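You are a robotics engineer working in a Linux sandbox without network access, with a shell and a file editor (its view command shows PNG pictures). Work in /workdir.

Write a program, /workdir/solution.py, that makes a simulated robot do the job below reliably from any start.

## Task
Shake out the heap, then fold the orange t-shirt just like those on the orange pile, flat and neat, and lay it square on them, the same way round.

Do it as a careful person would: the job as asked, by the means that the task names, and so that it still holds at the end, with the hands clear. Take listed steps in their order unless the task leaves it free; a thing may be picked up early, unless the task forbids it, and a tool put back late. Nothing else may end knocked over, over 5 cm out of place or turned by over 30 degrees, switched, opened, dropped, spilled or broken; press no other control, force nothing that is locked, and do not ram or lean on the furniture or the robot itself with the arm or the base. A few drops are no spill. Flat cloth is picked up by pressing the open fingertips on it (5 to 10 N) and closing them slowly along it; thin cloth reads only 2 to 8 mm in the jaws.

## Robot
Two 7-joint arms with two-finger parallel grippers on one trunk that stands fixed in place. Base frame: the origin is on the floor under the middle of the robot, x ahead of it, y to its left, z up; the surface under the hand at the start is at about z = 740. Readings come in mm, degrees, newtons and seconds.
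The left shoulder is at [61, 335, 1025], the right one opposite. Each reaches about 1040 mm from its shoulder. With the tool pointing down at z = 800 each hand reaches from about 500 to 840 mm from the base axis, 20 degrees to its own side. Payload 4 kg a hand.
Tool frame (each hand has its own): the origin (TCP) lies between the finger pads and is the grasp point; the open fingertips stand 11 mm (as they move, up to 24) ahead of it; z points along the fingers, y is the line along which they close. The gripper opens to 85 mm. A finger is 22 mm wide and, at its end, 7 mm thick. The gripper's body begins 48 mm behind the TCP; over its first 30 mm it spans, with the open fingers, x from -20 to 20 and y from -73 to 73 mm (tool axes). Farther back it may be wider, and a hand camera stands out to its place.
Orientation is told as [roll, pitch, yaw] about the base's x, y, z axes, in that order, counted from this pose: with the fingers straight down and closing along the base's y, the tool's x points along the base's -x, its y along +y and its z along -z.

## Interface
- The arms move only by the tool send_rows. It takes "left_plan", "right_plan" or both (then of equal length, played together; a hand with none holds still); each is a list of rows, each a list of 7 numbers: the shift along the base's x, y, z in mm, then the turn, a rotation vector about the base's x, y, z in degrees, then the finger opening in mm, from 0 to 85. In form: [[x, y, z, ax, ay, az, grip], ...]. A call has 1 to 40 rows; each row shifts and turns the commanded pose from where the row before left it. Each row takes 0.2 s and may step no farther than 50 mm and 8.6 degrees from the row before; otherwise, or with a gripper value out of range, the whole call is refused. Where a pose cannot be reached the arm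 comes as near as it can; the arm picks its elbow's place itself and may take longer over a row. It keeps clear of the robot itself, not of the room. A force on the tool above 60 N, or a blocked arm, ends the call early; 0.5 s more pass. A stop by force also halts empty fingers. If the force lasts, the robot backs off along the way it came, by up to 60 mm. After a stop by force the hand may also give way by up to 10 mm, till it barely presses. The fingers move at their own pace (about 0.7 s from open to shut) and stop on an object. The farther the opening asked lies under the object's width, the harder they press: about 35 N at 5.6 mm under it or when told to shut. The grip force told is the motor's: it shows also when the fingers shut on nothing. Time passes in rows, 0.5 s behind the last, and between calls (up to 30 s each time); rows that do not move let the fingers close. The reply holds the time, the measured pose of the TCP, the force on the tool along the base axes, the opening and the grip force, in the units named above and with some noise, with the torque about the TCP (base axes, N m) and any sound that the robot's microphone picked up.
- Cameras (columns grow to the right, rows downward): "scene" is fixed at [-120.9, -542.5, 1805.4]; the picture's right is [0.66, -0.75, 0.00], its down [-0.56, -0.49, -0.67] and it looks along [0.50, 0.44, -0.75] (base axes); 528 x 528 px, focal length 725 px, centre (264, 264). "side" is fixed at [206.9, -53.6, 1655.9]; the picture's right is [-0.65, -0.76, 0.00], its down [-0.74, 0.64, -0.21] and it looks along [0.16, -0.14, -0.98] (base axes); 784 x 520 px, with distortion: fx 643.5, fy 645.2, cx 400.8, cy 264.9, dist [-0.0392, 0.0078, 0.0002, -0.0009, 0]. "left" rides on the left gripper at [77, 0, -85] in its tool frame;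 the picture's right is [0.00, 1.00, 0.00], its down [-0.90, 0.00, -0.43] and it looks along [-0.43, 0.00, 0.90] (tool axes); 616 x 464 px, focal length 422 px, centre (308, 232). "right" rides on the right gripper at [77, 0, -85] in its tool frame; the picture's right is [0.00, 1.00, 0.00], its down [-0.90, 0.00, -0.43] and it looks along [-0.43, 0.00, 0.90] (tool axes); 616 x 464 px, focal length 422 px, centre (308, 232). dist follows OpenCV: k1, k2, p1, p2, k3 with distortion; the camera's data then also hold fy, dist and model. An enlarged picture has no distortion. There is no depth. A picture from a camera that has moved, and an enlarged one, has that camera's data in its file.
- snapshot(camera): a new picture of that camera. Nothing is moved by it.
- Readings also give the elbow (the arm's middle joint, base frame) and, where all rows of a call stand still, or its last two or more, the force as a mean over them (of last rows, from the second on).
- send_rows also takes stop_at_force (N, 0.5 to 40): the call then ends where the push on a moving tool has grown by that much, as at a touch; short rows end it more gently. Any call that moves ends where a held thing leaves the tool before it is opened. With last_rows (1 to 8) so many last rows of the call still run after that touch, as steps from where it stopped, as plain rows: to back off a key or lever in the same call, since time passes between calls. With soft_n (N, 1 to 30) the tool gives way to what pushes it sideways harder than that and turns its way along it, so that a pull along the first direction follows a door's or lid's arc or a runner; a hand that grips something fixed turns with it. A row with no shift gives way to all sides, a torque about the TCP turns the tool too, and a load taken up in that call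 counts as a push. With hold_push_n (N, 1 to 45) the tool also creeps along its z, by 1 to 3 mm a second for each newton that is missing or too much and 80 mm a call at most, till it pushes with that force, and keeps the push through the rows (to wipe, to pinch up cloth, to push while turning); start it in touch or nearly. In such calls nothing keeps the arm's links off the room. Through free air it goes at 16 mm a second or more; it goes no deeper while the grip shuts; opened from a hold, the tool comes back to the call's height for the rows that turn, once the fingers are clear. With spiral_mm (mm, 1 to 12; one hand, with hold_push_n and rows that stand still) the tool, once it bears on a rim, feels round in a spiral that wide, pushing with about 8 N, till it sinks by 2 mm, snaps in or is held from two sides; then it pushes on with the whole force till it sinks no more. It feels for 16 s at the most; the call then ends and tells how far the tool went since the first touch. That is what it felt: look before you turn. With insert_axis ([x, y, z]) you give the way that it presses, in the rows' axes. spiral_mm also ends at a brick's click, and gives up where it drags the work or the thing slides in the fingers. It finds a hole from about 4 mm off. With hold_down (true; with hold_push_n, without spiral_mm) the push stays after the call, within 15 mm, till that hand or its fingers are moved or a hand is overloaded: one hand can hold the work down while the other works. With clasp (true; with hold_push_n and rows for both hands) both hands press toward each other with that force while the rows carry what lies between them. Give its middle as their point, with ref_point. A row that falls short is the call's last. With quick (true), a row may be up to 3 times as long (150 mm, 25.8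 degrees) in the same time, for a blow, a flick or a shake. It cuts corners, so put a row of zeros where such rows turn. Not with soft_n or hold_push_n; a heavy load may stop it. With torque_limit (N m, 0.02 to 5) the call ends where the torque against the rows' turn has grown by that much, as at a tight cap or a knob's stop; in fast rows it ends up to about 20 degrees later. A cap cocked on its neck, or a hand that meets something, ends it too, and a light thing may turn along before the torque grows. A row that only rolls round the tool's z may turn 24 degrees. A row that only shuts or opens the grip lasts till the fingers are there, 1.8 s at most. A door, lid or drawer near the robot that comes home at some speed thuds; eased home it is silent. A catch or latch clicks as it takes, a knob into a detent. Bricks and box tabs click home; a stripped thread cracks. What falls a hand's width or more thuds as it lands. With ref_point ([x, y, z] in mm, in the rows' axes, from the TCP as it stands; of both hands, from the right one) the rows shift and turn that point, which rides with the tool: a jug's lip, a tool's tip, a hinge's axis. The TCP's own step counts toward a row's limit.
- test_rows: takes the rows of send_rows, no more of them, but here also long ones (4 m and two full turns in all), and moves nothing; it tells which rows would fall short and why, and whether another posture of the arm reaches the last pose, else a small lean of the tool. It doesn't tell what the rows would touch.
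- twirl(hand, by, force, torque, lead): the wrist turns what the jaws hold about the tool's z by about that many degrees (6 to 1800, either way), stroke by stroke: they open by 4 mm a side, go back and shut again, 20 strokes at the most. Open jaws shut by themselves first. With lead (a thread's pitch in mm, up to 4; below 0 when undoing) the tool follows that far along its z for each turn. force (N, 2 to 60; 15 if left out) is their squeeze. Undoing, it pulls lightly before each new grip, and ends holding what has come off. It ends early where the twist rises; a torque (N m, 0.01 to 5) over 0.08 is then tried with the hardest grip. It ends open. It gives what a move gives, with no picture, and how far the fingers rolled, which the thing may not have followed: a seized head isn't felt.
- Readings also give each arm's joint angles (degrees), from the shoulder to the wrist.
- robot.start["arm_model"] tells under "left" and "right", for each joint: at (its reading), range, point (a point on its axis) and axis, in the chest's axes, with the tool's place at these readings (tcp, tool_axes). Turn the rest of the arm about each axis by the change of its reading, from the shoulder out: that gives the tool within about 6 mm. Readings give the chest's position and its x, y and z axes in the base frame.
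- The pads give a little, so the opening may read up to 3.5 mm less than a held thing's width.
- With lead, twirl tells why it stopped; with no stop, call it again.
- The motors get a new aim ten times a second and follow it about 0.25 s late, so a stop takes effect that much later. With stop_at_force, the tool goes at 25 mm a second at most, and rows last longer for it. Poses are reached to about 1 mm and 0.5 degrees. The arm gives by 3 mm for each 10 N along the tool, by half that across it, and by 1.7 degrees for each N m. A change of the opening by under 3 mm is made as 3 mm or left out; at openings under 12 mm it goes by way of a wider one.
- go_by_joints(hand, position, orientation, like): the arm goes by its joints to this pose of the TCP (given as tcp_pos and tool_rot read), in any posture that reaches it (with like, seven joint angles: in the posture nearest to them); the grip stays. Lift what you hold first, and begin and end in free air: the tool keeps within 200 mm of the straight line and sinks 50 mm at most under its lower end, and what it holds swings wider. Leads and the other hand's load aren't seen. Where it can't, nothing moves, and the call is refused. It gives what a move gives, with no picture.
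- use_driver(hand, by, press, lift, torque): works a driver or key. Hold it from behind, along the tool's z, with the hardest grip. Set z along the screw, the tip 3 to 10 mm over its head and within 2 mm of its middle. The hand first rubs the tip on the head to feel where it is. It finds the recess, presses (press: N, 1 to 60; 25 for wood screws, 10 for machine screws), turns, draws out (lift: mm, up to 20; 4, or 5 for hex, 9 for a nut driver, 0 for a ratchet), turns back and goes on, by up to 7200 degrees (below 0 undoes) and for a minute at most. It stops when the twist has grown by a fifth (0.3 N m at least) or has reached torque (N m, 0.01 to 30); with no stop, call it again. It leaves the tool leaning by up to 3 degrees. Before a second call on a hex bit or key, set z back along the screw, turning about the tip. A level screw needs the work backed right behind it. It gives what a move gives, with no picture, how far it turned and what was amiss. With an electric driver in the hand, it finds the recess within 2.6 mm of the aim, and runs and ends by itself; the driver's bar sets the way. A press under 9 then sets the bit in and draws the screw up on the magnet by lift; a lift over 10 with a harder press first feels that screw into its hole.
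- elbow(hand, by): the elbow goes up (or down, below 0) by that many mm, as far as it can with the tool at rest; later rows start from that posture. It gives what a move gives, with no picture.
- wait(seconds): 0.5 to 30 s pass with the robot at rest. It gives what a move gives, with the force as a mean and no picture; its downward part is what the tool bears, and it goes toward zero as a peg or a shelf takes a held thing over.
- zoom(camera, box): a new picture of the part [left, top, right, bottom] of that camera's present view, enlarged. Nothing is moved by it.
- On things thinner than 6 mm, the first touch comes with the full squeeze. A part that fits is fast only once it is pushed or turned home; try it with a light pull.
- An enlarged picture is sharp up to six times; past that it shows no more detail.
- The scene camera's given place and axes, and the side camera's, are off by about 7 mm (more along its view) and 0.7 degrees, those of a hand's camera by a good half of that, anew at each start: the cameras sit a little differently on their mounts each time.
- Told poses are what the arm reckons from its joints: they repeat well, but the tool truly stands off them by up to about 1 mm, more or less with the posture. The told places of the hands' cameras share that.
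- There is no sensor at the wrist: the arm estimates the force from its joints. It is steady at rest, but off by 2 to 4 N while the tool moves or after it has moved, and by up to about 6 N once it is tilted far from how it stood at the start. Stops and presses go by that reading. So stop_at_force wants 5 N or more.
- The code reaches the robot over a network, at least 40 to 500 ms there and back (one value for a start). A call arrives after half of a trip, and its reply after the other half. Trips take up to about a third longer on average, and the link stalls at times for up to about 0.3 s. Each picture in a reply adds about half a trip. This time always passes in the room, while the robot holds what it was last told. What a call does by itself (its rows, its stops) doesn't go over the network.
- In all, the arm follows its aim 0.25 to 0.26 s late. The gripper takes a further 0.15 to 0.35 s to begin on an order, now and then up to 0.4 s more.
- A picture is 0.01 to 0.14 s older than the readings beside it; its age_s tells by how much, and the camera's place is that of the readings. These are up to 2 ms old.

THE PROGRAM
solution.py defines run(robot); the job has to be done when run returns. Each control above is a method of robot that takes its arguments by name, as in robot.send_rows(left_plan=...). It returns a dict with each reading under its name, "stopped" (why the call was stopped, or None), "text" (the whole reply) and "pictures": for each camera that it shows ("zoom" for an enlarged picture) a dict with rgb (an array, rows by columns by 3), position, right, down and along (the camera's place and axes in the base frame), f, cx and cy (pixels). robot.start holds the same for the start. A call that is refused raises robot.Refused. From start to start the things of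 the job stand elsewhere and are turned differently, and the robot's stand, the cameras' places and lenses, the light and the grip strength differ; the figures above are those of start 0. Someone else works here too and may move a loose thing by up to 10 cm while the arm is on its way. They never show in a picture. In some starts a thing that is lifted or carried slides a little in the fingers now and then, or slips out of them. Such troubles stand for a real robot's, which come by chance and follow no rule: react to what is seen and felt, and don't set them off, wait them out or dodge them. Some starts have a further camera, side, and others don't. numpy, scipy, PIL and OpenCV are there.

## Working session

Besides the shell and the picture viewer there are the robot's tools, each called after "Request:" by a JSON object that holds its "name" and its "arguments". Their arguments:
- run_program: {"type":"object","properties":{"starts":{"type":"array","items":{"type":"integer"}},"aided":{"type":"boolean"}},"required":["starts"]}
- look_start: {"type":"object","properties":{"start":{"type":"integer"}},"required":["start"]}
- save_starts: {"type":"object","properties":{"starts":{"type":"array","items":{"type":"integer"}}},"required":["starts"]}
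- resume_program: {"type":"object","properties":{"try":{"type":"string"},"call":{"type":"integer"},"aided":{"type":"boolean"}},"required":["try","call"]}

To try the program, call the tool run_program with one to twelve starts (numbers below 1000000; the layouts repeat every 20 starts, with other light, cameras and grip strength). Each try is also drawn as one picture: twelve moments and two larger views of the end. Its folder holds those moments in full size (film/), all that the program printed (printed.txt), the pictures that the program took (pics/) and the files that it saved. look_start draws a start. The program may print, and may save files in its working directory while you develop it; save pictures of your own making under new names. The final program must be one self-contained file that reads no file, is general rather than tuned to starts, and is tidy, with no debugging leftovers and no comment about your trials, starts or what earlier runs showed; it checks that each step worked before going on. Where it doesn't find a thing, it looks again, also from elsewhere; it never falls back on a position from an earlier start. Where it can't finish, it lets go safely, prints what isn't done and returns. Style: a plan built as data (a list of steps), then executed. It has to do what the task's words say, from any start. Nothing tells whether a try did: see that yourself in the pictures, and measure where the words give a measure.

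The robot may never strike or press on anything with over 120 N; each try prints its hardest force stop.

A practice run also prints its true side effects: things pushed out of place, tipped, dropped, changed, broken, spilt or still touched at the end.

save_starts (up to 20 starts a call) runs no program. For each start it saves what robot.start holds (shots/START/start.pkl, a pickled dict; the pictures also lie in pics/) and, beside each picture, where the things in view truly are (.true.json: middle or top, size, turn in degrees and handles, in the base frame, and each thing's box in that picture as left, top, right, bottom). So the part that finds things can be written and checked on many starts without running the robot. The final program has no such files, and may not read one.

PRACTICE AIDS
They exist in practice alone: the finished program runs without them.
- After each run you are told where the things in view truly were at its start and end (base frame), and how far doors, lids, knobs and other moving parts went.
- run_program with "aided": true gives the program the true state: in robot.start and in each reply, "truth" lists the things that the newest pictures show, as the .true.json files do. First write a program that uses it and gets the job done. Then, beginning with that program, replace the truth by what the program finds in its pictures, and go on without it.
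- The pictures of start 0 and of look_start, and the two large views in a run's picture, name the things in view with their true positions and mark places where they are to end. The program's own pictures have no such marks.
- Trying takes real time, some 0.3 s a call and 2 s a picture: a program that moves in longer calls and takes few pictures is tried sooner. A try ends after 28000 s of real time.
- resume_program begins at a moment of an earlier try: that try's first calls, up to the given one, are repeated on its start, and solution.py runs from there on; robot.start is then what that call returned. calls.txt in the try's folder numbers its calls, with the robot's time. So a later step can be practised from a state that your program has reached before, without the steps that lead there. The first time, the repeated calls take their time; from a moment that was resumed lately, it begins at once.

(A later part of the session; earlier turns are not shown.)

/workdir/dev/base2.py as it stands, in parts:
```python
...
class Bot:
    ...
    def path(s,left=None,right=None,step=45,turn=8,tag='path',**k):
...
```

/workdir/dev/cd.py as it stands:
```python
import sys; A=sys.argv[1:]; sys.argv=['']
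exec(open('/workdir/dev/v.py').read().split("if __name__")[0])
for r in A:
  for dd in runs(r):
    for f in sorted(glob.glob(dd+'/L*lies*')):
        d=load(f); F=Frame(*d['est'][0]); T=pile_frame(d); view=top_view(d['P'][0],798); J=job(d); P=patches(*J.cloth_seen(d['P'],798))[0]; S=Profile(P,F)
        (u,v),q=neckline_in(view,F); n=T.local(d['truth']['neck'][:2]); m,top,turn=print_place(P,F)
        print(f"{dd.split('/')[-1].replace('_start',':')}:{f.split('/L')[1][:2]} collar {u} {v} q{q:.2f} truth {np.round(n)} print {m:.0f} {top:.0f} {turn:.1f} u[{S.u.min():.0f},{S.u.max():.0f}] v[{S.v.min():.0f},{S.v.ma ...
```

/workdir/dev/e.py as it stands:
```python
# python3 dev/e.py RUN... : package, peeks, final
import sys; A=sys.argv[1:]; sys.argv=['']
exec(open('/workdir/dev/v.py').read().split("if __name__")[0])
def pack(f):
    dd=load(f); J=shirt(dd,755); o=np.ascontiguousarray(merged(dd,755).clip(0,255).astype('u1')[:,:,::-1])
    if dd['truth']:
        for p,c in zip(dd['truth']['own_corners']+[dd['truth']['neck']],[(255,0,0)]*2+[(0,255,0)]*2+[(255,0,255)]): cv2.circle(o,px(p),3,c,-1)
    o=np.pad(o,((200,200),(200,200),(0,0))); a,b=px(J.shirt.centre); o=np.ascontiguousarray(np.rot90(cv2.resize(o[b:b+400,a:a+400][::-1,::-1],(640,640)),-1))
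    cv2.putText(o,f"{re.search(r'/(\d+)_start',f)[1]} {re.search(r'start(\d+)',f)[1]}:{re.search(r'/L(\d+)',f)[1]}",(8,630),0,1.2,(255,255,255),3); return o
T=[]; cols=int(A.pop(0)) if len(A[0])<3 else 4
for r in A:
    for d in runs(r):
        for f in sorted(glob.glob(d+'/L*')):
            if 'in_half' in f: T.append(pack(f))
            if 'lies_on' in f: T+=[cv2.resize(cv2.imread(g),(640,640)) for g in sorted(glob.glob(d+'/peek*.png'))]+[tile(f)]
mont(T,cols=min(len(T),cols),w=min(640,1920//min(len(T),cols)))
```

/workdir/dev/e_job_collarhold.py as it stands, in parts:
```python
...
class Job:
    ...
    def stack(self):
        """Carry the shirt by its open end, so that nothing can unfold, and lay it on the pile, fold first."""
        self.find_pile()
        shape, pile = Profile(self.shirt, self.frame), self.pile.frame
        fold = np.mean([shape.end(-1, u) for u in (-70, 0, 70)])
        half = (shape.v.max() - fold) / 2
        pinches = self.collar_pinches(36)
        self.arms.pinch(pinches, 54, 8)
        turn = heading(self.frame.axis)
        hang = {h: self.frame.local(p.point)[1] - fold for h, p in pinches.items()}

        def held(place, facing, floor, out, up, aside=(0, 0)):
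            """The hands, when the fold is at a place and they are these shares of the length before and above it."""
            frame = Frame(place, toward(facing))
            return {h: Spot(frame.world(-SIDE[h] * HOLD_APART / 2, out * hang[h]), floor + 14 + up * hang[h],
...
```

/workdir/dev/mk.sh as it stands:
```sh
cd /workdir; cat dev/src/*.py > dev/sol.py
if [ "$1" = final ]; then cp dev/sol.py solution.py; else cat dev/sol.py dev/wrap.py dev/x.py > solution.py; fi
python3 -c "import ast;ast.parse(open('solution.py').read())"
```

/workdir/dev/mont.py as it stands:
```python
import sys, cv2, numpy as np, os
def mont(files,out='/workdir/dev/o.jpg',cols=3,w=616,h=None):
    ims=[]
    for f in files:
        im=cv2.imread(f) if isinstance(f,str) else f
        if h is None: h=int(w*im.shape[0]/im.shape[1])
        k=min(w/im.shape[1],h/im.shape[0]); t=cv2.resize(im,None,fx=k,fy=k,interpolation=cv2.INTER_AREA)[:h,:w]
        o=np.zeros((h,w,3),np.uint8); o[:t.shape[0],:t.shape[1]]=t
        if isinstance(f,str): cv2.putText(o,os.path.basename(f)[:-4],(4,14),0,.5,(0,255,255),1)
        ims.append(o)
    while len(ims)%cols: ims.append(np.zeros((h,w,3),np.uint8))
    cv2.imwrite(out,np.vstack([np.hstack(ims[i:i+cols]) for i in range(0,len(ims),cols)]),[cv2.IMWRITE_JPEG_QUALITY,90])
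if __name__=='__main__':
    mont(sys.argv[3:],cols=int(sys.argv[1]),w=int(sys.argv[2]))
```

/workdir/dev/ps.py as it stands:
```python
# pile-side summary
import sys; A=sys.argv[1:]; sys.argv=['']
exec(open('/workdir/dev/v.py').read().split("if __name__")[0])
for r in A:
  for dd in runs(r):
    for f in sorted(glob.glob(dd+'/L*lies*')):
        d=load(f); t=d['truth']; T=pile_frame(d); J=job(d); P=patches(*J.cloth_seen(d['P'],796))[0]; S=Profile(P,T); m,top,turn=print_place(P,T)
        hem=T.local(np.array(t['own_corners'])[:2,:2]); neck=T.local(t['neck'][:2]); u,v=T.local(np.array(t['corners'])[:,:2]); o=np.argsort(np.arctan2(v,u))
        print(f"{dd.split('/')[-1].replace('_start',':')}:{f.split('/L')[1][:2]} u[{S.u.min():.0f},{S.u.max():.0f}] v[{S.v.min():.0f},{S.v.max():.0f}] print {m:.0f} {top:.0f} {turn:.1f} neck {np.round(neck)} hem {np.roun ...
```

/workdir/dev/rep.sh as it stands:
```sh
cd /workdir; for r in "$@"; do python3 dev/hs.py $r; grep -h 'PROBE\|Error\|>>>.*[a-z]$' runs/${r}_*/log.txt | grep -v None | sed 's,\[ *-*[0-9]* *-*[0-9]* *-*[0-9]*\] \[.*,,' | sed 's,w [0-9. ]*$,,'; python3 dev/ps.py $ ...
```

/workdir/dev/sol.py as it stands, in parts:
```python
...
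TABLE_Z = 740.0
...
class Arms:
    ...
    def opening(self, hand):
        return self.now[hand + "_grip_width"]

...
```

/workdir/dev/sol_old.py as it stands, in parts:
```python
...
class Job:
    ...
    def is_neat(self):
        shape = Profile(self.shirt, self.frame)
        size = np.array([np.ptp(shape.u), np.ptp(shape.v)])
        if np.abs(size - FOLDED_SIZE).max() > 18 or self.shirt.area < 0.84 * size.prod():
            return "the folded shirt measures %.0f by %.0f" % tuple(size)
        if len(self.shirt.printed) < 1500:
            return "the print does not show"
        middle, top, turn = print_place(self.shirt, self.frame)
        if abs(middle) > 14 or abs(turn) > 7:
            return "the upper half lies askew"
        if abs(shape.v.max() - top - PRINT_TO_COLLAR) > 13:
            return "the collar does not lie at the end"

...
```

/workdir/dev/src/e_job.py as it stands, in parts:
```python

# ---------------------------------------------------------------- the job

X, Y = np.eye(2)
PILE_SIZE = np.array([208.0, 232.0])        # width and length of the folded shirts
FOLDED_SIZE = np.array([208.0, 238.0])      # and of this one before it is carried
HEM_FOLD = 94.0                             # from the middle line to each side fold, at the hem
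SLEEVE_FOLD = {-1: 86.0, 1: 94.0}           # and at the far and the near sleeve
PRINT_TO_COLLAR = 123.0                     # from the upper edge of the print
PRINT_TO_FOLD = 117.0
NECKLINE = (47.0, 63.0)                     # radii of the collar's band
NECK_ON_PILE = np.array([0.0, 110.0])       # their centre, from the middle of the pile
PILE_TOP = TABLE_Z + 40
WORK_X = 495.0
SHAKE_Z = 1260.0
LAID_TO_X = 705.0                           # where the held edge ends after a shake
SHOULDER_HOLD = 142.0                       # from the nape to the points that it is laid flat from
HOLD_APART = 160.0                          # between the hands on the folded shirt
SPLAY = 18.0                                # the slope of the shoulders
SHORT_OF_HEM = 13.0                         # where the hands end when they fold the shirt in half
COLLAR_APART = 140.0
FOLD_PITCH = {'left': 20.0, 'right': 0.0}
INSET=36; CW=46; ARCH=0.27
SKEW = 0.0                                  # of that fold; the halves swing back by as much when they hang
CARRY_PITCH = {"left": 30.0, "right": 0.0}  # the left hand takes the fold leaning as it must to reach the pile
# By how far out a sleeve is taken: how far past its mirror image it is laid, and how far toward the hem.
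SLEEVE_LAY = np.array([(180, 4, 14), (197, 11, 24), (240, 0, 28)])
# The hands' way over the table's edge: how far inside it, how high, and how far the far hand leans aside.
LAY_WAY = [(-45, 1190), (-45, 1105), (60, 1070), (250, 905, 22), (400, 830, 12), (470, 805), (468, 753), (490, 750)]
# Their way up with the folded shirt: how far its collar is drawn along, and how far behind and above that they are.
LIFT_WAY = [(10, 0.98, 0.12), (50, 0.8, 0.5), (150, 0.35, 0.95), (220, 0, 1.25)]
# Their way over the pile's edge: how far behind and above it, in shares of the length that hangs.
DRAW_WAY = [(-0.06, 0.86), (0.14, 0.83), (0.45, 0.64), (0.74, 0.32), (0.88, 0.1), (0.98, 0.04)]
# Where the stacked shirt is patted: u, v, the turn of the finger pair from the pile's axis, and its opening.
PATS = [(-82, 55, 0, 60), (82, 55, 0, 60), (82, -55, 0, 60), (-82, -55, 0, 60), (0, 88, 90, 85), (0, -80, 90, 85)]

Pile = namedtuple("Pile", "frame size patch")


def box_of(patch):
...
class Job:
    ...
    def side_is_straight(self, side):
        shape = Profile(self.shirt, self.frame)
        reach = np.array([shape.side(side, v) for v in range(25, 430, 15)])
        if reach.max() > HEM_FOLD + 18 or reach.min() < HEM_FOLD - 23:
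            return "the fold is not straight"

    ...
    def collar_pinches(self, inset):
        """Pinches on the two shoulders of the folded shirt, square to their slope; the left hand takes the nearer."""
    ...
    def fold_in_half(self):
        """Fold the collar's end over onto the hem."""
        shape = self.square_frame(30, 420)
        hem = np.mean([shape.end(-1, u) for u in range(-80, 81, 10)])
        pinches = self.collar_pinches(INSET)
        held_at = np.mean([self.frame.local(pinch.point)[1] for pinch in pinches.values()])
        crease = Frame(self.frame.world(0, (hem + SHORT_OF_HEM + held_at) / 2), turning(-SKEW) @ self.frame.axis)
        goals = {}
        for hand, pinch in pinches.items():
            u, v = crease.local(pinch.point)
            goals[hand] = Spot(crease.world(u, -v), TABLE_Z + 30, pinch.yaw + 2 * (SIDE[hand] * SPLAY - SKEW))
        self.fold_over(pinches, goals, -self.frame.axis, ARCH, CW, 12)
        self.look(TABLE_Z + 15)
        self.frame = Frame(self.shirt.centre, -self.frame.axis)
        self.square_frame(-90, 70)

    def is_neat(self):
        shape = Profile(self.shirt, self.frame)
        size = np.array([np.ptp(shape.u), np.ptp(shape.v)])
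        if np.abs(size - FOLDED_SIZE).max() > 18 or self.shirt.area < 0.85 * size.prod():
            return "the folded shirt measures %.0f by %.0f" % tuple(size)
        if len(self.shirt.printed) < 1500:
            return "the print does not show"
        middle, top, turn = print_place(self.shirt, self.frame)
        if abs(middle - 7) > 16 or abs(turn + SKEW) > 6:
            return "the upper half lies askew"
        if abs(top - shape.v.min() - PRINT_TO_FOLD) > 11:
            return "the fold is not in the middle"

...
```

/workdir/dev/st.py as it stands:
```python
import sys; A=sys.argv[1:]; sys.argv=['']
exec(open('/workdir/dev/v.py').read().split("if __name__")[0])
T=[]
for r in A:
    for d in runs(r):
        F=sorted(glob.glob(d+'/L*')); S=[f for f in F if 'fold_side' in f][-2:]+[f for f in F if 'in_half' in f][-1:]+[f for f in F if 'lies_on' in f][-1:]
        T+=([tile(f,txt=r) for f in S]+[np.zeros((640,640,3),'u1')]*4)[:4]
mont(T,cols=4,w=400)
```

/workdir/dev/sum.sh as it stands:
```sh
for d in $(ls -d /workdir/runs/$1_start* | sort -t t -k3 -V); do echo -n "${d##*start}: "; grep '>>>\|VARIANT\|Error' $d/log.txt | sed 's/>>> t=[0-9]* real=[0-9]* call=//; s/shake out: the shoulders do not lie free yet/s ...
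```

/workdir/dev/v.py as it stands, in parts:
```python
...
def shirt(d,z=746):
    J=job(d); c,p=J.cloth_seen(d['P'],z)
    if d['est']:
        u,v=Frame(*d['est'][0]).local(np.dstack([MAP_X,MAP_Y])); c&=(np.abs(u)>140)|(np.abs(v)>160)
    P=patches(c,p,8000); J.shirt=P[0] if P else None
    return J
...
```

```bash
cd /workdir && bash dev/rep.sh 056; python3 dev/cd.py 056; grep -n "in_half" runs/056_start102/log.txt | cut -c1-330; python3 dev/st.py 056
```

```text
056:102 rot  -1.5 slide [ 1. -4.] size 220x243 fill 0.86 skew  1.9 print  14  3.1 fold-print 121 neck -4->[ -4. 116.] hem [-26.  17.] [94. 92.] top 788 KEY="s102"
PROBE strip [(20, 93, 95), (130, 99, 101), (235, 99, 100), (300, 96, 97), (360, 88, 94), (420, 80, 86)]
PROBE pinched hem u[-23.  24.] L[182. 177.] cuff u[-60.  34.] L[78. 49.] neck u-5 L203 scissor -5 
PROBE after   hem u[-32.  41.] L[214. 212.] cuff u[-46.  18.] L[127.  99.] neck u-28 L209 scissor -33 
PROBE after   hem u[-37.  49.] L[200. 188.] cuff u[-47.  22.] L[119.  87.] neck u-20 L209 scissor -26 
056:102:05 u[-117,107] v[-124,126] print 9 1 7.9 neck [-27. 113.] hem [-43.  43.] [105.  94.] corners u[ -93.  107.   98. -102.] v[-120. -106.  109.  109.] top 821
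056:102:05 collar -24 108 q2.55 truth [-27. 113.] print 9 1 7.6 u[-117,106] v[-124,125] crease 31 esterr [0. 0.] 0.0 top 821
37:#35  sink<close_on<pinch<fold_over<fold_in_half t=426.7 r=105  | l [ 417 -318  767] [  0  20 163] F[1.2, -1.4, 2.3] w46.0 j[ 67  66  -3  50  23  53 -63] | r [ 576 -322  766] [   0    0 -161] F[0.8, -0.4, 2.2] w46.4 j[ 0 47 -1 91  1 42 18] 
38:#36  close_on<pinch<fold_over<fold_in_half t=430.0 r=116  | l [ 425 -300  768] [  0  21 164] F[0.8, -1.0, 8.4] w2.0 j[ 66  64  -2  55  23  50 -63] | r [ 572 -302  768] [   0    0 -161] F[1.2, -0.5, 7.3] w2.8 j[ 2 47 -1 92  1 41 16] 
39:#37  travel<_travel<fold_over<fold_in_half t=436.1 r=139  | l [414 123 784] [   0   20 -161] F[0.9, -1.1, 0.6] w1.6 j[ 58  36  20 125  27  12 -86] | r [559 133 788] [  0   0 163] F[1.2, 1.0, -0.1] w2.8 j[ 45  66   8  43  -8  72 -57] 
40:#38  set_grip<let_go<fold_over<fold_in_half t=438.1 r=146  | l [414 122 784] [   0   19 -161] F[1.5, -1.5, 0.3] w15.6 j[ 57  36  20 125  26  13 -86] | r [559 132 788] [  0   0 163] F[0.6, 1.3, 0.2] w15.9 j[ 45  66   8  43  -8  72 -57] 
41:#39  let_go<fold_over<fold_in_half t=441.9 r=151  | l [399 150 906] [   0   19 -161] F[1.6, -1.3, -0.6] w27.6 j[ 52  15  13 123  24  34 -77] | r [558 164 911] [  0   0 163] F[1.7, -0.9, -1.0] w28.1 j[ 46  69   8  13  -8  99 -61] 
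42:#40  travel<_travel<go_home<fold_over<fold_in_half t=447.5 r=153  | l [ 401  500 1022] [  0   0 110] F[0.3, -0.7, -0.8] w85.2 j[-25  11   3  98  -1  70  98] | r [ 400 -499 1023] [   0    0 -110] F[1.0, 0.0, -1.0] w84.8 j[-23  11   4  98  -1  71  98] 
44:#42  look_down<look_down<look<fold_in_half t=453.0 r=155  | l [ 461  -60 1271] [   0   25 -180] F[1.7, -0.7, -0.4] w85.2 j[ 52  29 -10  31  27 105 -49] 
45:#44  set_grip<look_down<look_down<look<fold_in_half t=455.6 r=157  | l [ 461  -60 1271] [   0   25 -180] F[1.9, -1.4, -0.2] w0.0 j[ 52  29 -10  31  27 105 -49] 
46:TRUTH 4 fold_in_half call=45 {'centre': [490.0, 27.0, 754.0], 'own_corners': [[468.0, 130.0, 754.0], [511.0, 127.0, 745.0], [433.0, 31.0, 770.0], [525.0, -2.0, 751.0]], 'neck': [490.0, 152.0, 742.0], 'lies_open': 0.26, 'top_z': 788.0, 'corners': [[396.0, 144.0, 743.0], [387.0, -71.0, 756.0], [600.0, -65.0, 751.0], [584.0, 146
47:#46  travel<_travel<look<fold_in_half t=458.8 r=159  | l [ 434  151 1042] [  0   0 130] F[0.9, -1.4, 0.3] w85.2 j[  8  17 -23  89   7  75  18] 
```

View /workdir/dev/o.jpg

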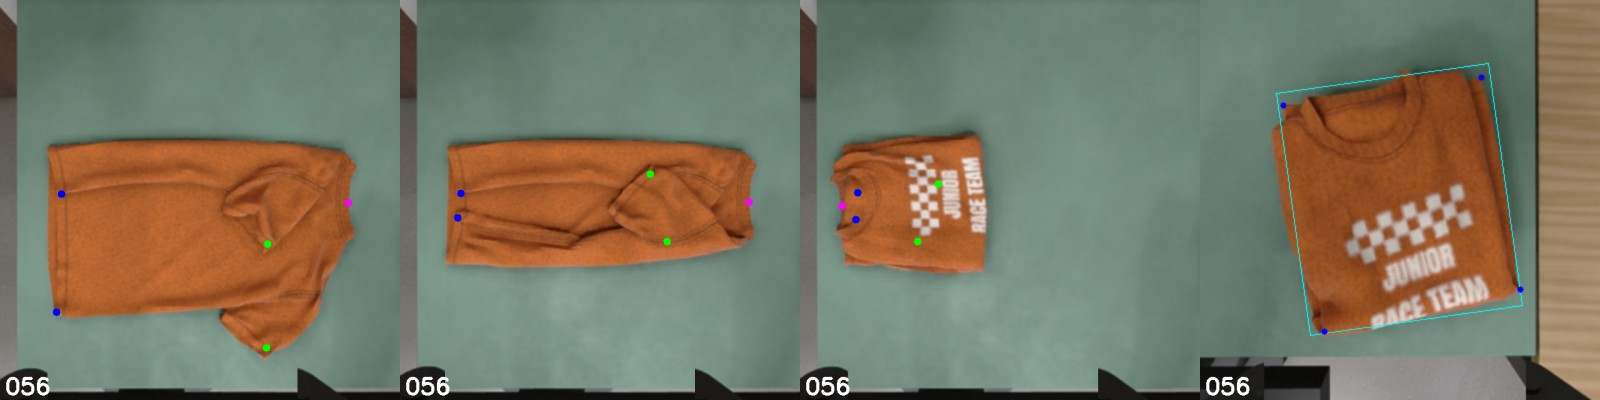

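```bash
cd /workdir && python3 - <<'E'
p='dev/src/e_job.py'; s=open(p).read()
head=s[:s.index("Pile = namedtuple")]
new='''
# ---------------------------------------------------------------- the job

X = np.array([1.0, 0.0])
WORK_X = 495.0
SHAKE_Z = 1260.0
LAID_TO_X = 705.0                           # where the held edge ends after a shake
SHOULDER_HOLD = 142.0                       # from the nape to the points that it is laid flat from
# The hands' way over the table's edge: how far inside it, how high, and how far the far hand leans aside.
LAY_WAY = [(-45, 1190), (-45, 1105), (60, 1070), (250, 905, 22), (400, 830, 12), (470, 805), (468, 753), (490, 750)]

HEM_FOLD = 94.0                             # from the middle line to each side fold, at the hem
SLEEVE_FOLD = {-1: 86.0, 1: 94.0}           # and at the far and the near sleeve
# By how far out a sleeve is taken: how far past its mirror image it is laid, and how far toward the hem.
SLEEVE_LAY = np.array([(180, 4, 14), (197, 11, 24), (240, 0, 28)])
SHOULDER_SPAN = 140.0                       # between the hands when they fold the shirt in half
SHOULDER_PITCH = {"left": 20.0, "right": 0.0}
SPLAY = 18.0                                # the slope of the shoulders
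SHORT_OF_HEM = 13.0                         # where the hands end that fold
SKEW = 2.0                                  # of that fold; the halves swing back by as much when they hang
FOLDED_SIZE = np.array([210.0, 238.0])      # width and length of the folded shirt before it is carried
PRINT_TO_COLLAR = 123.0                     # from the upper edge of the print
PRINT_TO_FOLD = 118.0

PILE_SIZE = np.array([208.0, 232.0])
PILE_TOP = TABLE_Z + 40
NECKLINE = (47.0, 63.0)                     # radii of the collar's band
NECK_ON_PILE = np.array([0.0, 110.0])       # their centre, from the middle of the pile
CARRY_SPAN = 160.0                          # between the hands on the fold
CARRY_PITCH = {"left": 30.0, "right": 0.0}  # the left hand takes it leaning as it must to reach the pile
# The hands' way up: how far the collar is drawn along, and how far behind and above it they are,
# in shares of the length that hangs; then their way over the pile's far edge, in the same shares.
LIFT_WAY = [(10, 0.98, 0.12), (50, 0.8, 0.5), (150, 0.35, 0.95), (220, 0, 1.25)]
DRAW_WAY = [(-0.06, 0.86), (0.14, 0.83), (0.45, 0.64), (0.74, 0.32), (0.88, 0.1), (0.98, 0.04)]
# Where the stacked shirt is patted: u, v, the turn of the finger pair from the pile's axis, and its opening.
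PATS = [(-82, 55, 0, 60), (82, 55, 0, 60), (82, -55, 0, 60), (-82, -55, 0, 60), (0, 88, 90, 85), (0, -80, 90, 85)]

'''
s=s.replace(head,new)
s=s.replace("COLLAR_APART","SHOULDER_SPAN").replace("FOLD_PITCH","SHOULDER_PITCH").replace("HOLD_APART","CARRY_SPAN")
s=s.replace("collar_pinches(INSET)","collar_pinches(36)").replace("ARCH, CW, 12)","0.27, 46, 12)")
s=s.replace("abs(middle - 7) > 16 or abs(turn + SKEW) > 6","abs(middle - 10) > 17 or abs(turn + SKEW / 2) > 6.5")
s=s.replace("self.shirt.area < 0.85 * size.prod()","self.shirt.area < 0.84 * size.prod()")
s=s.replace("reach.min() < HEM_FOLD - 23","reach.min() < HEM_FOLD - 25")
open(p,'w').write(s)
E
grep -n '\bY\b' dev/src/*.py; echo REAL_LIMIT=3600 > dev/x.py; bash dev/mk.sh; python3 -m pyflakes dev/sol.py
```

```text
python3.13: No module named pyflakes
```

Request:
{"name": "run_program", "arguments": {"starts": [124,125,126,127,128,129,130,131,132,133,135,138], "aided": true}}

```text
start 124: the program ran to its end; ended at 1330 s after 534 calls; force stops 0; side effects: none; picture: runs/057_start124/film.png
truly, at the start (base frame, mm): orange t-shirt middle [436.0, -18.0, 775.0], its own corners (two of the hem, then the upper outer ends) [[355.0, -13.0, 742.0], [431.0, 5.0, 741.0], [453.0, -116.0, 741.0], [375.0, 55.0, 743.0]], the middle of its top edge [527.0, -71.0, 741.0], 17% lying open; folded orange t-shirt middle [513.0, -468.0, 771.0], turned -85.0 degrees; folded orange t-shirt middle [525.0, -459.0, 750.0], turned -87.0 degrees
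truly, at the end (base frame, mm): orange t-shirt middle [503.0, -473.0, 793.0], its own corners (two of the hem, then the upper outer ends) [[598.0, -431.0, 795.0], [632.0, -519.0, 790.0], [568.0, -477.0, 788.0], [481.0, -463.0, 794.0]], the middle of its top edge [618.0, -465.0, 786.0], 29% lying open; folded orange t-shirt middle [513.0, -468.0, 771.0], turned -85.0 degrees; folded orange t-shirt middle [525.0, -459.0, 750.0], turned -87.0 degrees; yellow plug middle [439.0, -849.0, 745.0], turned -90.0 degrees
t 1330.0

start 125: the program ran to its end; ended at 511 s after 217 calls; force stops 0; side effects: none; picture: runs/057_start125/film.png
truly, at the start (base frame, mm): orange t-shirt middle [436.0, -18.0, 775.0], its own corners (two of the hem, then the upper outer ends) [[355.0, -13.0, 742.0], [431.0, 5.0, 741.0], [453.0, -116.0, 741.0], [375.0, 55.0, 743.0]], the middle of its top edge [527.0, -71.0, 741.0], 17% lying open; folded orange t-shirt middle [368.0, -464.0, 771.0], turned -80.0 degrees; folded orange t-shirt middle [379.0, -451.0, 750.0], turned -83.0 degrees
truly, at the end (base frame, mm): orange t-shirt middle [360.0, -464.0, 792.0], its own corners (two of the hem, then the upper outer ends) [[460.0, -389.0, 788.0], [465.0, -491.0, 792.0], [391.0, -425.0, 798.0], [395.0, -485.0, 788.0]], the middle of its top edge [491.0, -452.0, 783.0], 29% lying open; folded orange t-shirt middle [368.0, -464.0, 771.0], turned -80.0 degrees; folded orange t-shirt middle [379.0, -451.0, 750.0], turned -83.0 degrees; yellow plug middle [439.0, -849.0, 745.0], turned -90.0 degrees
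t 510.8

start 126: the program ran to its end; ended at 1327 s after 475 calls; force stops 0; side effects: none; picture: runs/057_start126/film.png
truly, at the start (base frame, mm): orange t-shirt middle [436.0, -18.0, 775.0], its own corners (two of the hem, then the upper outer ends) [[355.0, -13.0, 742.0], [431.0, 5.0, 741.0], [453.0, -116.0, 741.0], [375.0, 55.0, 743.0]], the middle of its top edge [527.0, -71.0, 741.0], 17% lying open; folded orange t-shirt middle [442.0, -454.0, 771.0], turned -99.0 degrees; folded orange t-shirt middle [451.0, -458.0, 750.0], turned -102.0 degrees
truly, at the end (base frame, mm): orange t-shirt middle [547.0, -36.0, 747.0], its own corners (two of the hem, then the upper outer ends) [[736.0, 174.0, 760.0], [472.0, 232.0, 742.0], [276.0, -78.0, 741.0], [708.0, -217.0, 751.0]], the middle of its top edge [505.0, -211.0, 742.0], 81% lying open; folded orange t-shirt middle [442.0, -454.0, 771.0], turned -99.0 degrees; folded orange t-shirt middle [451.0, -458.0, 750.0], turned -102.0 degrees; yellow plug middle [439.0, -849.0, 745.0], turned -90.0 degrees
truly, parts that move: door lever turns from 0 (shut) to 40 (open) degrees: -0 at the start, -0 to -0 on the way, -0 at the end
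t 1327.1

start 127: the program ran to its end; ended at 1226 s after 481 calls; force stops 0; side effects: none; picture: runs/057_start127/film.png
truly, at the start (base frame, mm): orange t-shirt middle [437.0, -40.0, 777.0], its own corners (two of the hem, then the upper outer ends) [[449.0, -108.0, 742.0], [419.0, -63.0, 742.0], [427.0, 71.0, 741.0], [500.0, -54.0, 745.0]], the middle of its top edge [444.0, -6.0, 797.0], 17% lying open; folded orange t-shirt middle [518.0, -438.0, 771.0], turned -102.0 degrees; folded orange t-shirt middle [528.0, -441.0, 750.0], turned -105.0 degrees
truly, at the end (base frame, mm): orange t-shirt middle [632.0, -64.0, 748.0], its own corners (two of the hem, then the upper outer ends) [[699.0, 245.0, 747.0], [451.0, 72.0, 742.0], [600.0, -300.0, 741.0], [494.0, -46.0, 753.0]], the middle of its top edge [667.0, -262.0, 746.0], 54% lying open; folded orange t-shirt middle [518.0, -438.0, 771.0], turned -102.0 degrees; folded orange t-shirt middle [528.0, -441.0, 750.0], turned -105.0 degrees; yellow plug middle [439.0, -849.0, 745.0], turned -90.0 degrees
t 1226.2

start 128: the program ran to its end; ended at 821 s after 322 calls; force stops 0; side effects: none; picture: runs/057_start128/film.png
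truly, at the start (base frame, mm): orange t-shirt middle [417.0, -16.0, 777.0], its own corners (two of the hem, then the upper outer ends) [[405.0, 52.0, 742.0], [435.0, 8.0, 742.0], [427.0, -127.0, 741.0], [354.0, -2.0, 745.0]], the middle of its top edge [410.0, -50.0, 797.0], 16% lying open; folded orange t-shirt middle [466.0, -461.0, 771.0], turned -88.0 degrees; folded orange t-shirt middle [475.0, -456.0, 750.0], turned -91.0 degrees
truly, at the end (base frame, mm): orange t-shirt middle [458.0, -465.0, 793.0], its own corners (two of the hem, then the upper outer ends) [[567.0, -419.0, 790.0], [595.0, -501.0, 794.0], [482.0, -471.0, 791.0], [462.0, -496.0, 793.0]], the middle of its top edge [570.0, -475.0, 787.0], 27% lying open; folded orange t-shirt middle [466.0, -461.0, 771.0], turned -88.0 degrees; folded orange t-shirt middle [475.0, -456.0, 750.0], turned -91.0 degrees; yellow plug middle [439.0, -849.0, 745.0], turned -90.0 degrees
truly, parts that move: door lever turns from 0 (shut) to 40 (open) degrees: -0 at the start, -0 to -0 on the way, -0 at the end
t 820.9

start 129: the program ran to its end; ended at 1180 s after 458 calls; force stops 0; side effects: none; picture: runs/057_start129/film.png
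truly, at the start (base frame, mm): orange t-shirt middle [437.0, -140.0, 777.0], its own corners (two of the hem, then the upper outer ends) [[449.0, -208.0, 742.0], [419.0, -163.0, 742.0], [427.0, -29.0, 741.0], [500.0, -154.0, 745.0]], the middle of its top edge [444.0, -106.0, 797.0], 17% lying open; folded orange t-shirt middle [441.0, -547.0, 771.0], turned -96.0 degrees; folded orange t-shirt middle [450.0, -549.0, 750.0], turned -98.0 degrees
truly, at the end (base frame, mm): orange t-shirt middle [619.0, -156.0, 746.0], its own corners (two of the hem, then the upper outer ends) [[720.0, 145.0, 759.0], [534.0, -109.0, 743.0], [727.0, -368.0, 746.0], [396.0, -42.0, 741.0]], the middle of its top edge [498.0, -305.0, 742.0], 66% lying open; folded orange t-shirt middle [440.0, -547.0, 771.0], turned -96.0 degrees; folded orange t-shirt middle [450.0, -549.0, 750.0], turned -98.0 degrees
t 1179.5

start 130: the program ran to its end; ended at 1396 s after 528 calls; force stops 0; side effects: none; picture: runs/057_start130/film.png
truly, at the start (base frame, mm): orange t-shirt middle [417.0, -16.0, 777.0], its own corners (two of the hem, then the upper outer ends) [[405.0, 52.0, 742.0], [435.0, 8.0, 742.0], [427.0, -127.0, 741.0], [354.0, -2.0, 745.0]], the middle of its top edge [410.0, -50.0, 797.0], 16% lying open; folded orange t-shirt middle [380.0, -457.0, 771.0], turned -95.0 degrees; folded orange t-shirt middle [389.0, -459.0, 750.0], turned -98.0 degrees
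truly, at the end (base frame, mm): orange t-shirt middle [373.0, -456.0, 794.0], its own corners (two of the hem, then the upper outer ends) [[484.0, -421.0, 797.0], [482.0, -510.0, 786.0], [427.0, -448.0, 786.0], [366.0, -489.0, 790.0]], the middle of its top edge [497.0, -461.0, 788.0], 27% lying open; folded orange t-shirt middle [380.0, -457.0, 771.0], turned -95.0 degrees; folded orange t-shirt middle [389.0, -459.0, 750.0], turned -98.0 degrees; yellow plug middle [439.0, -849.0, 745.0], turned -90.0 degrees
t 1396.0

start 131: the program ran to its end; ended at 615 s after 227 calls; force stops 0; side effects: none; picture: runs/057_start131/film.png
truly, at the start (base frame, mm): orange t-shirt middle [418.0, -38.0, 775.0], its own corners (two of the hem, then the upper outer ends) [[499.0, -42.0, 742.0], [423.0, -61.0, 741.0], [401.0, 60.0, 741.0], [479.0, -111.0, 743.0]], the middle of its top edge [327.0, 15.0, 741.0], 17% lying open; folded orange t-shirt middle [498.0, -453.0, 771.0], turned -76.0 degrees; folded orange t-shirt middle [508.0, -440.0, 750.0], turned -78.0 degrees
truly, at the end (base frame, mm): orange t-shirt middle [490.0, -456.0, 793.0], its own corners (two of the hem, then the upper outer ends) [[603.0, -401.0, 790.0], [613.0, -480.0, 783.0], [540.0, -425.0, 786.0], [484.0, -480.0, 793.0]], the middle of its top edge [604.0, -409.0, 792.0], 28% lying open; folded orange t-shirt middle [498.0, -453.0, 771.0], turned -76.0 degrees; folded orange t-shirt middle [508.0, -440.0, 750.0], turned -78.0 degrees; yellow plug middle [439.0, -849.0, 745.0], turned -90.0 degrees
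truly, parts that move: door lever turns from 0 (shut) to 40 (open) degrees: -0 at the start, -0 to -0 on the way, -0 at the end
t 614.6

start 132: the program ran to its end; ended at 564 s after 220 calls; force stops 0; side effects: none; picture: runs/057_start132/film.png
truly, at the start (base frame, mm): orange t-shirt middle [418.0, -38.0, 775.0], its own corners (two of the hem, then the upper outer ends) [[499.0, -43.0, 742.0], [423.0, -61.0, 741.0], [401.0, 60.0, 741.0], [479.0, -111.0, 743.0]], the middle of its top edge [327.0, 15.0, 741.0], 17% lying open; folded orange t-shirt middle [383.0, -469.0, 771.0], turned -85.0 degrees; folded orange t-shirt middle [395.0, -461.0, 750.0], turned -88.0 degrees
truly, at the end (base frame, mm): orange t-shirt middle [375.0, -471.0, 792.0], its own corners (two of the hem, then the upper outer ends) [[485.0, -417.0, 787.0], [470.0, -513.0, 792.0], [414.0, -441.0, 799.0], [397.0, -489.0, 787.0]], the middle of its top edge [503.0, -460.0, 783.0], 29% lying open; folded orange t-shirt middle [383.0, -469.0, 771.0], turned -85.0 degrees; folded orange t-shirt middle [395.0, -461.0, 750.0], turned -88.0 degrees; yellow plug middle [439.0, -849.0, 745.0], turned -90.0 degrees
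t 563.6

start 133: the program ran to its end; ended at 1228 s after 442 calls; force stops 0; side effects: none; picture: runs/057_start133/film.png
truly, at the start (base frame, mm): orange t-shirt middle [418.0, -38.0, 775.0], its own corners (two of the hem, then the upper outer ends) [[499.0, -43.0, 742.0], [423.0, -61.0, 741.0], [401.0, 60.0, 741.0], [479.0, -111.0, 743.0]], the middle of its top edge [327.0, 15.0, 741.0], 17% lying open; folded orange t-shirt middle [442.0, -455.0, 771.0], turned -87.0 degrees; folded orange t-shirt middle [453.0, -449.0, 750.0], turned -89.0 degrees
truly, at the end (base frame, mm): orange t-shirt middle [580.0, -6.0, 746.0], its own corners (two of the hem, then the upper outer ends) [[549.0, 108.0, 749.0], [686.0, 161.0, 746.0], [693.0, -235.0, 759.0], [330.0, 44.0, 750.0]], the middle of its top edge [476.0, -190.0, 746.0], 74% lying open; folded orange t-shirt middle [443.0, -455.0, 771.0], turned -87.0 degrees; folded orange t-shirt middle [453.0, -449.0, 750.0], turned -89.0 degrees; yellow plug middle [439.0, -849.0, 745.0], turned -90.0 degrees
t 1228.0

start 135: the program ran to its end; ended at 1166 s after 390 calls; force stops 0; side effects: none; picture: runs/057_start135/film.png
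truly, at the start (base frame, mm): orange t-shirt middle [417.0, -116.0, 777.0], its own corners (two of the hem, then the upper outer ends) [[405.0, -48.0, 742.0], [435.0, -92.0, 742.0], [427.0, -227.0, 741.0], [354.0, -102.0, 745.0]], the middle of its top edge [410.0, -150.0, 797.0], 16% lying open; folded orange t-shirt middle [490.0, -550.0, 771.0], turned -88.0 degrees; folded orange t-shirt middle [499.0, -545.0, 750.0], turned -90.0 degrees
truly, at the end (base frame, mm): orange t-shirt middle [480.0, -550.0, 793.0], its own corners (two of the hem, then the upper outer ends) [[597.0, -519.0, 791.0], [603.0, -580.0, 783.0], [516.0, -505.0, 804.0], [496.0, -586.0, 790.0]], the middle of its top edge [600.0, -541.0, 793.0], 27% lying open; folded orange t-shirt middle [490.0, -550.0, 771.0], turned -88.0 degrees; folded orange t-shirt middle [499.0, -545.0, 750.0], turned -90.0 degrees
t 1165.5

start 138: the program ran to its end; ended at 1083 s after 398 calls; force stops 0; side effects: none; picture: runs/057_start138/film.png
truly, at the start (base frame, mm): orange t-shirt middle [418.0, -138.0, 775.0], its own corners (two of the hem, then the upper outer ends) [[499.0, -142.0, 742.0], [423.0, -161.0, 741.0], [401.0, -40.0, 741.0], [479.0, -211.0, 743.0]], the middle of its top edge [327.0, -85.0, 741.0], 17% lying open; folded orange t-shirt middle [367.0, -576.0, 771.0], turned -88.0 degrees; folded orange t-shirt middle [376.0, -571.0, 750.0], turned -91.0 degrees
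truly, at the end (base frame, mm): orange t-shirt middle [356.0, -576.0, 792.0], its own corners (two of the hem, then the upper outer ends) [[474.0, -541.0, 791.0], [480.0, -637.0, 789.0], [401.0, -530.0, 795.0], [366.0, -612.0, 786.0]], the middle of its top edge [471.0, -569.0, 795.0], 29% lying open; folded orange t-shirt middle [367.0, -576.0, 771.0], turned -88.0 degrees; folded orange t-shirt middle [376.0, -571.0, 750.0], turned -91.0 degrees
truly, parts that move: door lever turns from 0 (shut) to 40 (open) degrees: -0 at the start, -0 to -0 on the way, -0 at the end
t 1082.8
```

```bash
cd /workdir; bash dev/sum.sh 057; python3 dev/hs.py 057; python3 dev/cd.py 057; python3 dev/sp.py 057; cp dev/o.jpg dev/o2.jpg; python3 dev/e.py 5 057
```

```text
124: 47 survey+;53 find the shirt+;69 s;94 shake out+;110 lay flat: the hem or the collar is turned under;137 shake out+;154 lay flat+;167 fold far side+;180 fold near side+;193 fold in half+;213 stack+;232 pat flat: it sticks out;264 find the shirt+;291 s;317 s;342 s;358 s;380 s;406 s;435 shake out+;451 lay flat+;464 fold far side+;477 fold near side+;495 fold in half+;515 stack+;534 pat flat+;
125: 47 survey+;53 find the shirt+;68 s;96 s;123 shake out+;139 lay flat+;152 fold far side+;165 fold near side+;178 fold in half+;198 stack+;217 pat flat+;
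126: 42 survey+;48 find the shirt+;64 s;92 shake out+;108 lay flat: a sleeve is hidden;134 shake out+;150 lay flat+;163 fold far side+;176 fold near side+;189 fold in half+;210 stack+;229 pat flat: it sticks out;261 find the shirt+;285 s;314 s;343 s;370 shake out+;385 lay flat: it does not lie spread;410 shake out+;426 lay flat: it does not lie spread;450 s;475 s;0 ND;
127: 47 survey+;53 find the shirt+;69 s;93 s;119 shake out+;134 lay flat: the hem or the collar is turned under;158 s;181 s;207 shake out+;224 lay flat: a sleeve is hidden;247 s;270 s;300 shake out+;316 lay flat: a sleeve is hidden;341 shake out+;357 lay flat: a sleeve is hidden;380 s;404 s;428 shake out+;444 lay flat+;457 fold far side: the fold is not straight;481 s;0 ND;
128: 42 survey+;48 find the shirt+;63 s;87 s;112 s;137 s;163 s;188 shake out+;204 lay flat: the hem or the collar is turned under;228 shake out+;244 lay flat+;257 fold far side+;270 fold near side+;283 fold in half+;303 stack+;322 pat flat+;
129: 42 survey+;48 find the shirt+;64 s;89 s;113 shake out+;128 lay flat: it does not lie spread;157 shake out+;172 lay flat+;186 fold far side+;199 fold near side+;212 fold in half+;233 stack: the collar or the print does not show;265 find the shirt+;289 s;316 s;349 s;376 shake out+;391 lay flat: it does not lie spread;418 shake out+;433 lay flat: a sleeve is hidden;458 shake out+;0 ND;
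130: 47 survey+;53 find the shirt+;69 s;92 s;114 s;137 s;161 s;182 shake out+;198 lay flat: it does not lie spread;222 s;244 s;269 shake out+;285 lay flat: the hem or the collar is turned under;304 s;327 s;349 s;371 s;390 s;412 s;433 shake out+;449 lay flat+;462 fold far side+;475 fold near side+;488 fold in half+;509 stack+;528 pat flat+;
131: 47 survey+;53 find the shirt+;68 s;96 s;122 shake out+;138 lay flat+;151 fold far side+;164 fold near side+;187 fold in half+;208 stack+;227 pat flat+;
132: 47 survey+;53 find the shirt+;69 s;96 s;126 shake out+;142 lay flat+;155 fold far side+;168 fold near side+;181 fold in half+;201 stack+;220 pat flat+;
133: 42 survey+;48 find the shirt+;64 s;89 s;115 shake out+;130 lay flat+;144 fold far side+;157 fold near side+;170 fold in half: the fold is not in the middle;194 s;216 s;231 s;257 s;282 shake out+;298 lay flat+;311 fold far side+;324 fold near side+;337 fold in half+;357 stack: it does not lie square on the pile;389 find the shirt+;417 s;442 s;0 ND;
135: 47 survey+;53 find the shirt+;69 s;92 s;118 s;141 s;163 s;186 s;208 shake out+;225 lay flat: the hem or the collar is turned under;248 s;271 s;295 shake out+;311 lay flat+;324 fold far side+;338 fold near side+;351 fold in half+;371 stack+;390 pat flat+;
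138: 47 survey+;53 find the shirt+;68 s;96 s;117 s;140 s;163 s;188 shake out+;202 lay flat: stopped in row 37 (right hand): the held thing left the tool;208 find the shirt+;237 s;265 shake out+;280 lay flat: the hem or the collar is turned under;303 shake out+;319 lay flat+;332 fold far side+;346 fold near side+;359 fold in half+;379 stack+;398 pat flat+;
057:124 rot   1.5 slide [ 0. -6.] size 215x245 fill 0.90 skew -1.8 print  11 -2.0 fold-print 126 neck 0->[ 22. 121.] hem [-30.  30.] [92. 84.] top 787
057:124 rot   4.9 slide [  4. -11.] size 215x235 fill 0.89 skew  0.8 print  21 -1.3 fold-print 119 neck 2->[ 27. 101.] hem [-30.  14.] [97. 99.] top 794
057:125 rot   0.2 slide [-0. -3.] size 207x238 fill 0.89 skew -2.2 print  14 -2.8 fold-print 120 neck -1->[ 16. 113.] hem [-18.  17.] [92. 92.] top 778
057:126 rot   0.9 slide [-1. -6.] size 211x234 fill 0.89 skew -0.5 print  11 -0.5 fold-print 119 neck -7->[  5. 114.] hem [-6. 19.] [90. 89.] top 783
057:128 rot   2.7 slide [  5. -14.] size 203x230 fill 0.92 skew  1.1 print  24 -1.7 fold-print 115 neck 12->[ 38. 105.] hem [-31.  12.] [ 99. 102.] top 783
057:129 rot   2.0 slide [-0. -2.] size 217x229 fill 0.85 skew -0.1 print  14 -2.1 fold-print 114 neck -8->[ 12. 111.] hem [-11.  30.] [101.  91.] top 790
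057:130 rot   0.7 slide [ -4. -17.] size 193x230 fill 0.93 skew -2.8 print  21  0.4 fold-print 118 neck -5->[  5. 100.] hem [-30.  15.] [98. 98.] top 786
057:131 rot   2.0 slide [ 3. -7.] size 214x236 fill 0.90 skew -2.9 print  17 -3.1 fold-print 117 neck -7->[ 16. 108.] hem [-25.  17.] [102.  94.] top 798
057:132 rot   0.3 slide [-2. -4.] size 210x241 fill 0.88 skew -2.2 print   9 -1.8 fold-print 117 neck -4->[ 11. 121.] hem [-13.  15.] [91. 85.] top 785
057:133 rot   3.7 slide [  7. -21.] size 214x230 fill 0.92 skew -2.6 print  18 -3.0 fold-print 105 neck -3->[ 11. 108.] hem [-20.  16.] [99. 96.] top 790
057:133 rot   1.4 slide [ -0. -16.] size 213x229 fill 0.91 skew -2.8 print  19 -3.7 fold-print 116 neck 6->[23. 92.] hem [-38.  23.] [91. 94.] top 781
057:135 rot   1.6 slide [  1. -17.] size 198x231 fill 0.91 skew -0.6 print   8 -1.1 fold-print 114 neck -7->[ 15. 110.] hem [-27.   6.] [100. 103.] top 780
057:138 rot   1.6 slide [  3. -10.] size 215x237 fill 0.86 skew -1.6 print   8 -0.7 fold-print 124 neck -3->[ 11. 111.] hem [-20.  23.] [102.  94.] top 779
057:124:19 collar 0 110 q2.05 truth [  6. 123.] print 4 -6 -0.6 u[-117,124] v[-122,126] crease 31 esterr [1. 1.] 0.7 top 824
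057:124:20 collar -4 108 q2.15 truth [  5. 125.] print 2 -6 -0.1 u[-116,124] v[-123,125] crease 152 esterr [1. 1.] 0.7 top 814
057:124:37 collar 14 110 q2.63 truth [  4. 106.] print 23 -6 2.0 u[-114,122] v[-121,118] crease 5 esterr [1. 0.] 0.2 top 822
057:124:38 collar 12 110 q2.53 truth [  6. 105.] print 20 -6 2.4 u[-114,121] v[-124,117] crease 20 esterr [1. 0.] 0.2 top 815
057:125:18 collar 6 110 q2.56 truth [  9. 120.] print 13 -6 -0.7 u[-113,109] v[-123,127] crease 78 esterr [ 2. -1.] -0.5 top 820
057:125:19 collar 10 112 q2.41 truth [ 10. 123.] print 12 -6 -0.9 u[-113,113] v[-123,126] crease 1 esterr [ 2. -1.] -0.5 top 813
057:126:18 collar -8 110 q2.74 truth [ -3. 121.] print 9 -5 -0.5 u[-120,110] v[-119,123] crease 0 esterr [1. 1.] -0.3 top 819
057:126:19 collar -6 110 q2.82 truth [ -4. 123.] print 8 -5 1.9 u[-123,111] v[-121,126] crease 0 esterr [1. 1.] -0.3 top 817
057:128:22 collar 18 104 q2.33 truth [ 19. 103.] print 18 -11 1.9 u[-98,108] v[-119,125] crease 0 esterr [1. 0.] -0.4 top 816
057:128:23 collar 16 106 q2.46 truth [ 18. 103.] print 15 -11 2.0 u[-99,107] v[-122,125] crease 0 esterr [1. 0.] -0.4 top 814
057:129:19 collar -34 128 q1.51 truth [-41.  95.] print 6 -12 3.8 u[-107,113] v[-120,118] crease 921 esterr [ 1. -0.] -0.1 top 829
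057:130:33 collar 2 108 q2.19 truth [ -8. 116.] print 15 -7 0.8 u[-102,106] v[-119,125] crease 62 esterr [1. 1.] -0.9 top 822
057:130:34 collar 2 108 q1.99 truth [ -6. 117.] print 14 -7 1.1 u[-103,107] v[-121,124] crease 52 esterr [1. 1.] -0.9 top 815
057:131:18 collar -8 108 q2.51 truth [-16. 114.] print 8 -5 0.9 u[-109,114] v[-119,124] crease 54 esterr [-0.  1.] 0.0 top 824
057:131:19 collar -10 108 q2.22 truth [-17. 113.] print 5 -5 2.5 u[-110,113] v[-119,124] crease 109 esterr [-0.  1.] 0.0 top 818
057:132:18 collar 0 110 q2.22 truth [  1. 117.] print 6 -7 -1.4 u[-104,112] v[-121,122] crease 33 esterr [1. 1.] -0.6 top 825
057:132:19 collar 0 114 q2.39 truth [  1. 120.] print 6 -6 -0.9 u[-104,113] v[-122,124] crease 0 esterr [1. 1.] -0.6 top 813
057:133:26 collar 26 100 q2.41 truth [ 16. 118.] print 20 -17 -4.6 u[-106,120] v[-129,118] crease 0 esterr [3. 1.] 0.4 top 818
057:135:26 collar -2 100 q2.62 truth [ -5. 108.] print 7 -15 1.5 u[-103,107] v[-122,123] crease 0 esterr [ 1. -1.] 0.2 top 822
057:135:27 collar -2 102 q2.40 truth [ -5. 110.] print 6 -15 1.8 u[-105,107] v[-125,123] crease 0 esterr [ 1. -1.] 0.2 top 813
057:138:26 collar -10 104 q2.59 truth [ -2. 104.] print 4 -11 0.4 u[-112,112] v[-123,116] crease 0 esterr [2. 1.] -0.4 top 821
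057:138:27 collar -10 104 q2.64 truth [ -3. 104.] print 3 -11 1.0 u[-113,112] v[-124,116] crease 10 esterr [2. 1.] -0.4 top 818
057:124:16 far [102, 104, 104, 102, 99, 98, 94, 88, 80] near [99, 101, 102, 99, 97, 95, 93, 89, 86] neck [  1. 471.] head -89
057:124:34 far [94, 98, 100, 103, 103, 101, 97, 91, 83] near [95, 97, 99, 100, 100, 99, 95, 92, 89] neck [ -2. 461.] head -93
057:125:15 far [96, 97, 99, 101, 100, 97, 93, 87, 80] near [87, 89, 93, 94, 94, 93, 90, 85, 81] neck [  1. 467.] head -89
057:126:15 far [89, 92, 96, 100, 103, 103, 100, 95, 89] near [94, 97, 96, 98, 99, 97, 91, 86, 79] neck [ -0. 471.] head -92
057:127:28 far [93, 95, 94, 90, 88, 85, 81, 75, 69] near  neck [ -2. 461.] head -89
057:128:19 far [90, 90, 89, 88, 86, 83, 77, 70, 69] near [92, 91, 97, 101, 104, 101, 99, 96, 88] neck [  3. 462.] head -87
057:129:16 far [86, 92, 101, 104, 104, 102, 97, 90, 80] near [93, 93, 93, 92, 92, 89, 84, 80, 74] neck [  0. 464.] head -89
057:130:30 far [89, 92, 94, 92, 91, 89, 86, 82, 78] near [90, 90, 92, 94, 93, 89, 85, 81, 78] neck [  6. 468.] head -90
057:131:15 far [90, 97, 99, 100, 102, 104, 103, 99, 93] near [91, 95, 99, 102, 98, 96, 91, 89, 87] neck [  1. 469.] head -88
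057:132:15 far [93, 96, 97, 100, 101, 100, 97, 93, 85] near [88, 92, 91, 93, 95, 95, 90, 87, 81] neck [  1. 465.] head -88
057:133:14 far [89, 91, 96, 98, 96, 95, 93, 91, 86] near [95, 98, 98, 97, 99, 97, 89, 85, 80] neck [ -1. 470.] head -90
057:133:23 far [89, 95, 97, 96, 96, 93, 88, 84, 79] near [99, 104, 104, 111, 110, 109, 103, 99, 90] neck [  2. 462.] head -92
057:135:23 far [88, 93, 94, 97, 97, 95, 93, 89, 85] near [90, 90, 92, 94, 93, 89, 88, 85, 79] neck [  3. 469.] head -90
057:138:23 far [90, 93, 94, 94, 93, 92, 88, 82, 76] near [89, 90, 94, 99, 102, 102, 100, 95, 92] neck [ 12. 462.] head -87
```

View /workdir/dev/o.jpg

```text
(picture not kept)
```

```bash
cd /workdir && ls runs/057_start131/film | tail -5; python3 - <<'E'
import cv2,numpy as np,glob,sys
sys.path.insert(0,'dev')
from mont import mont
T=[]
for s in (124,125,128,130,131,132,135,138):
    im=cv2.imread(f'runs/057_start{s}/film.png'); T.append(im[600:])
o=np.vstack([np.hstack(T[i:i+2]) for i in range(0,8,2)]); cv2.imwrite('dev/o.jpg',cv2.resize(o,None,fx=.78,fy=.78))
E
```

```text
07_245s.png
08_308s.png
09_413s.png
10_514s.png
11_615s.png
```

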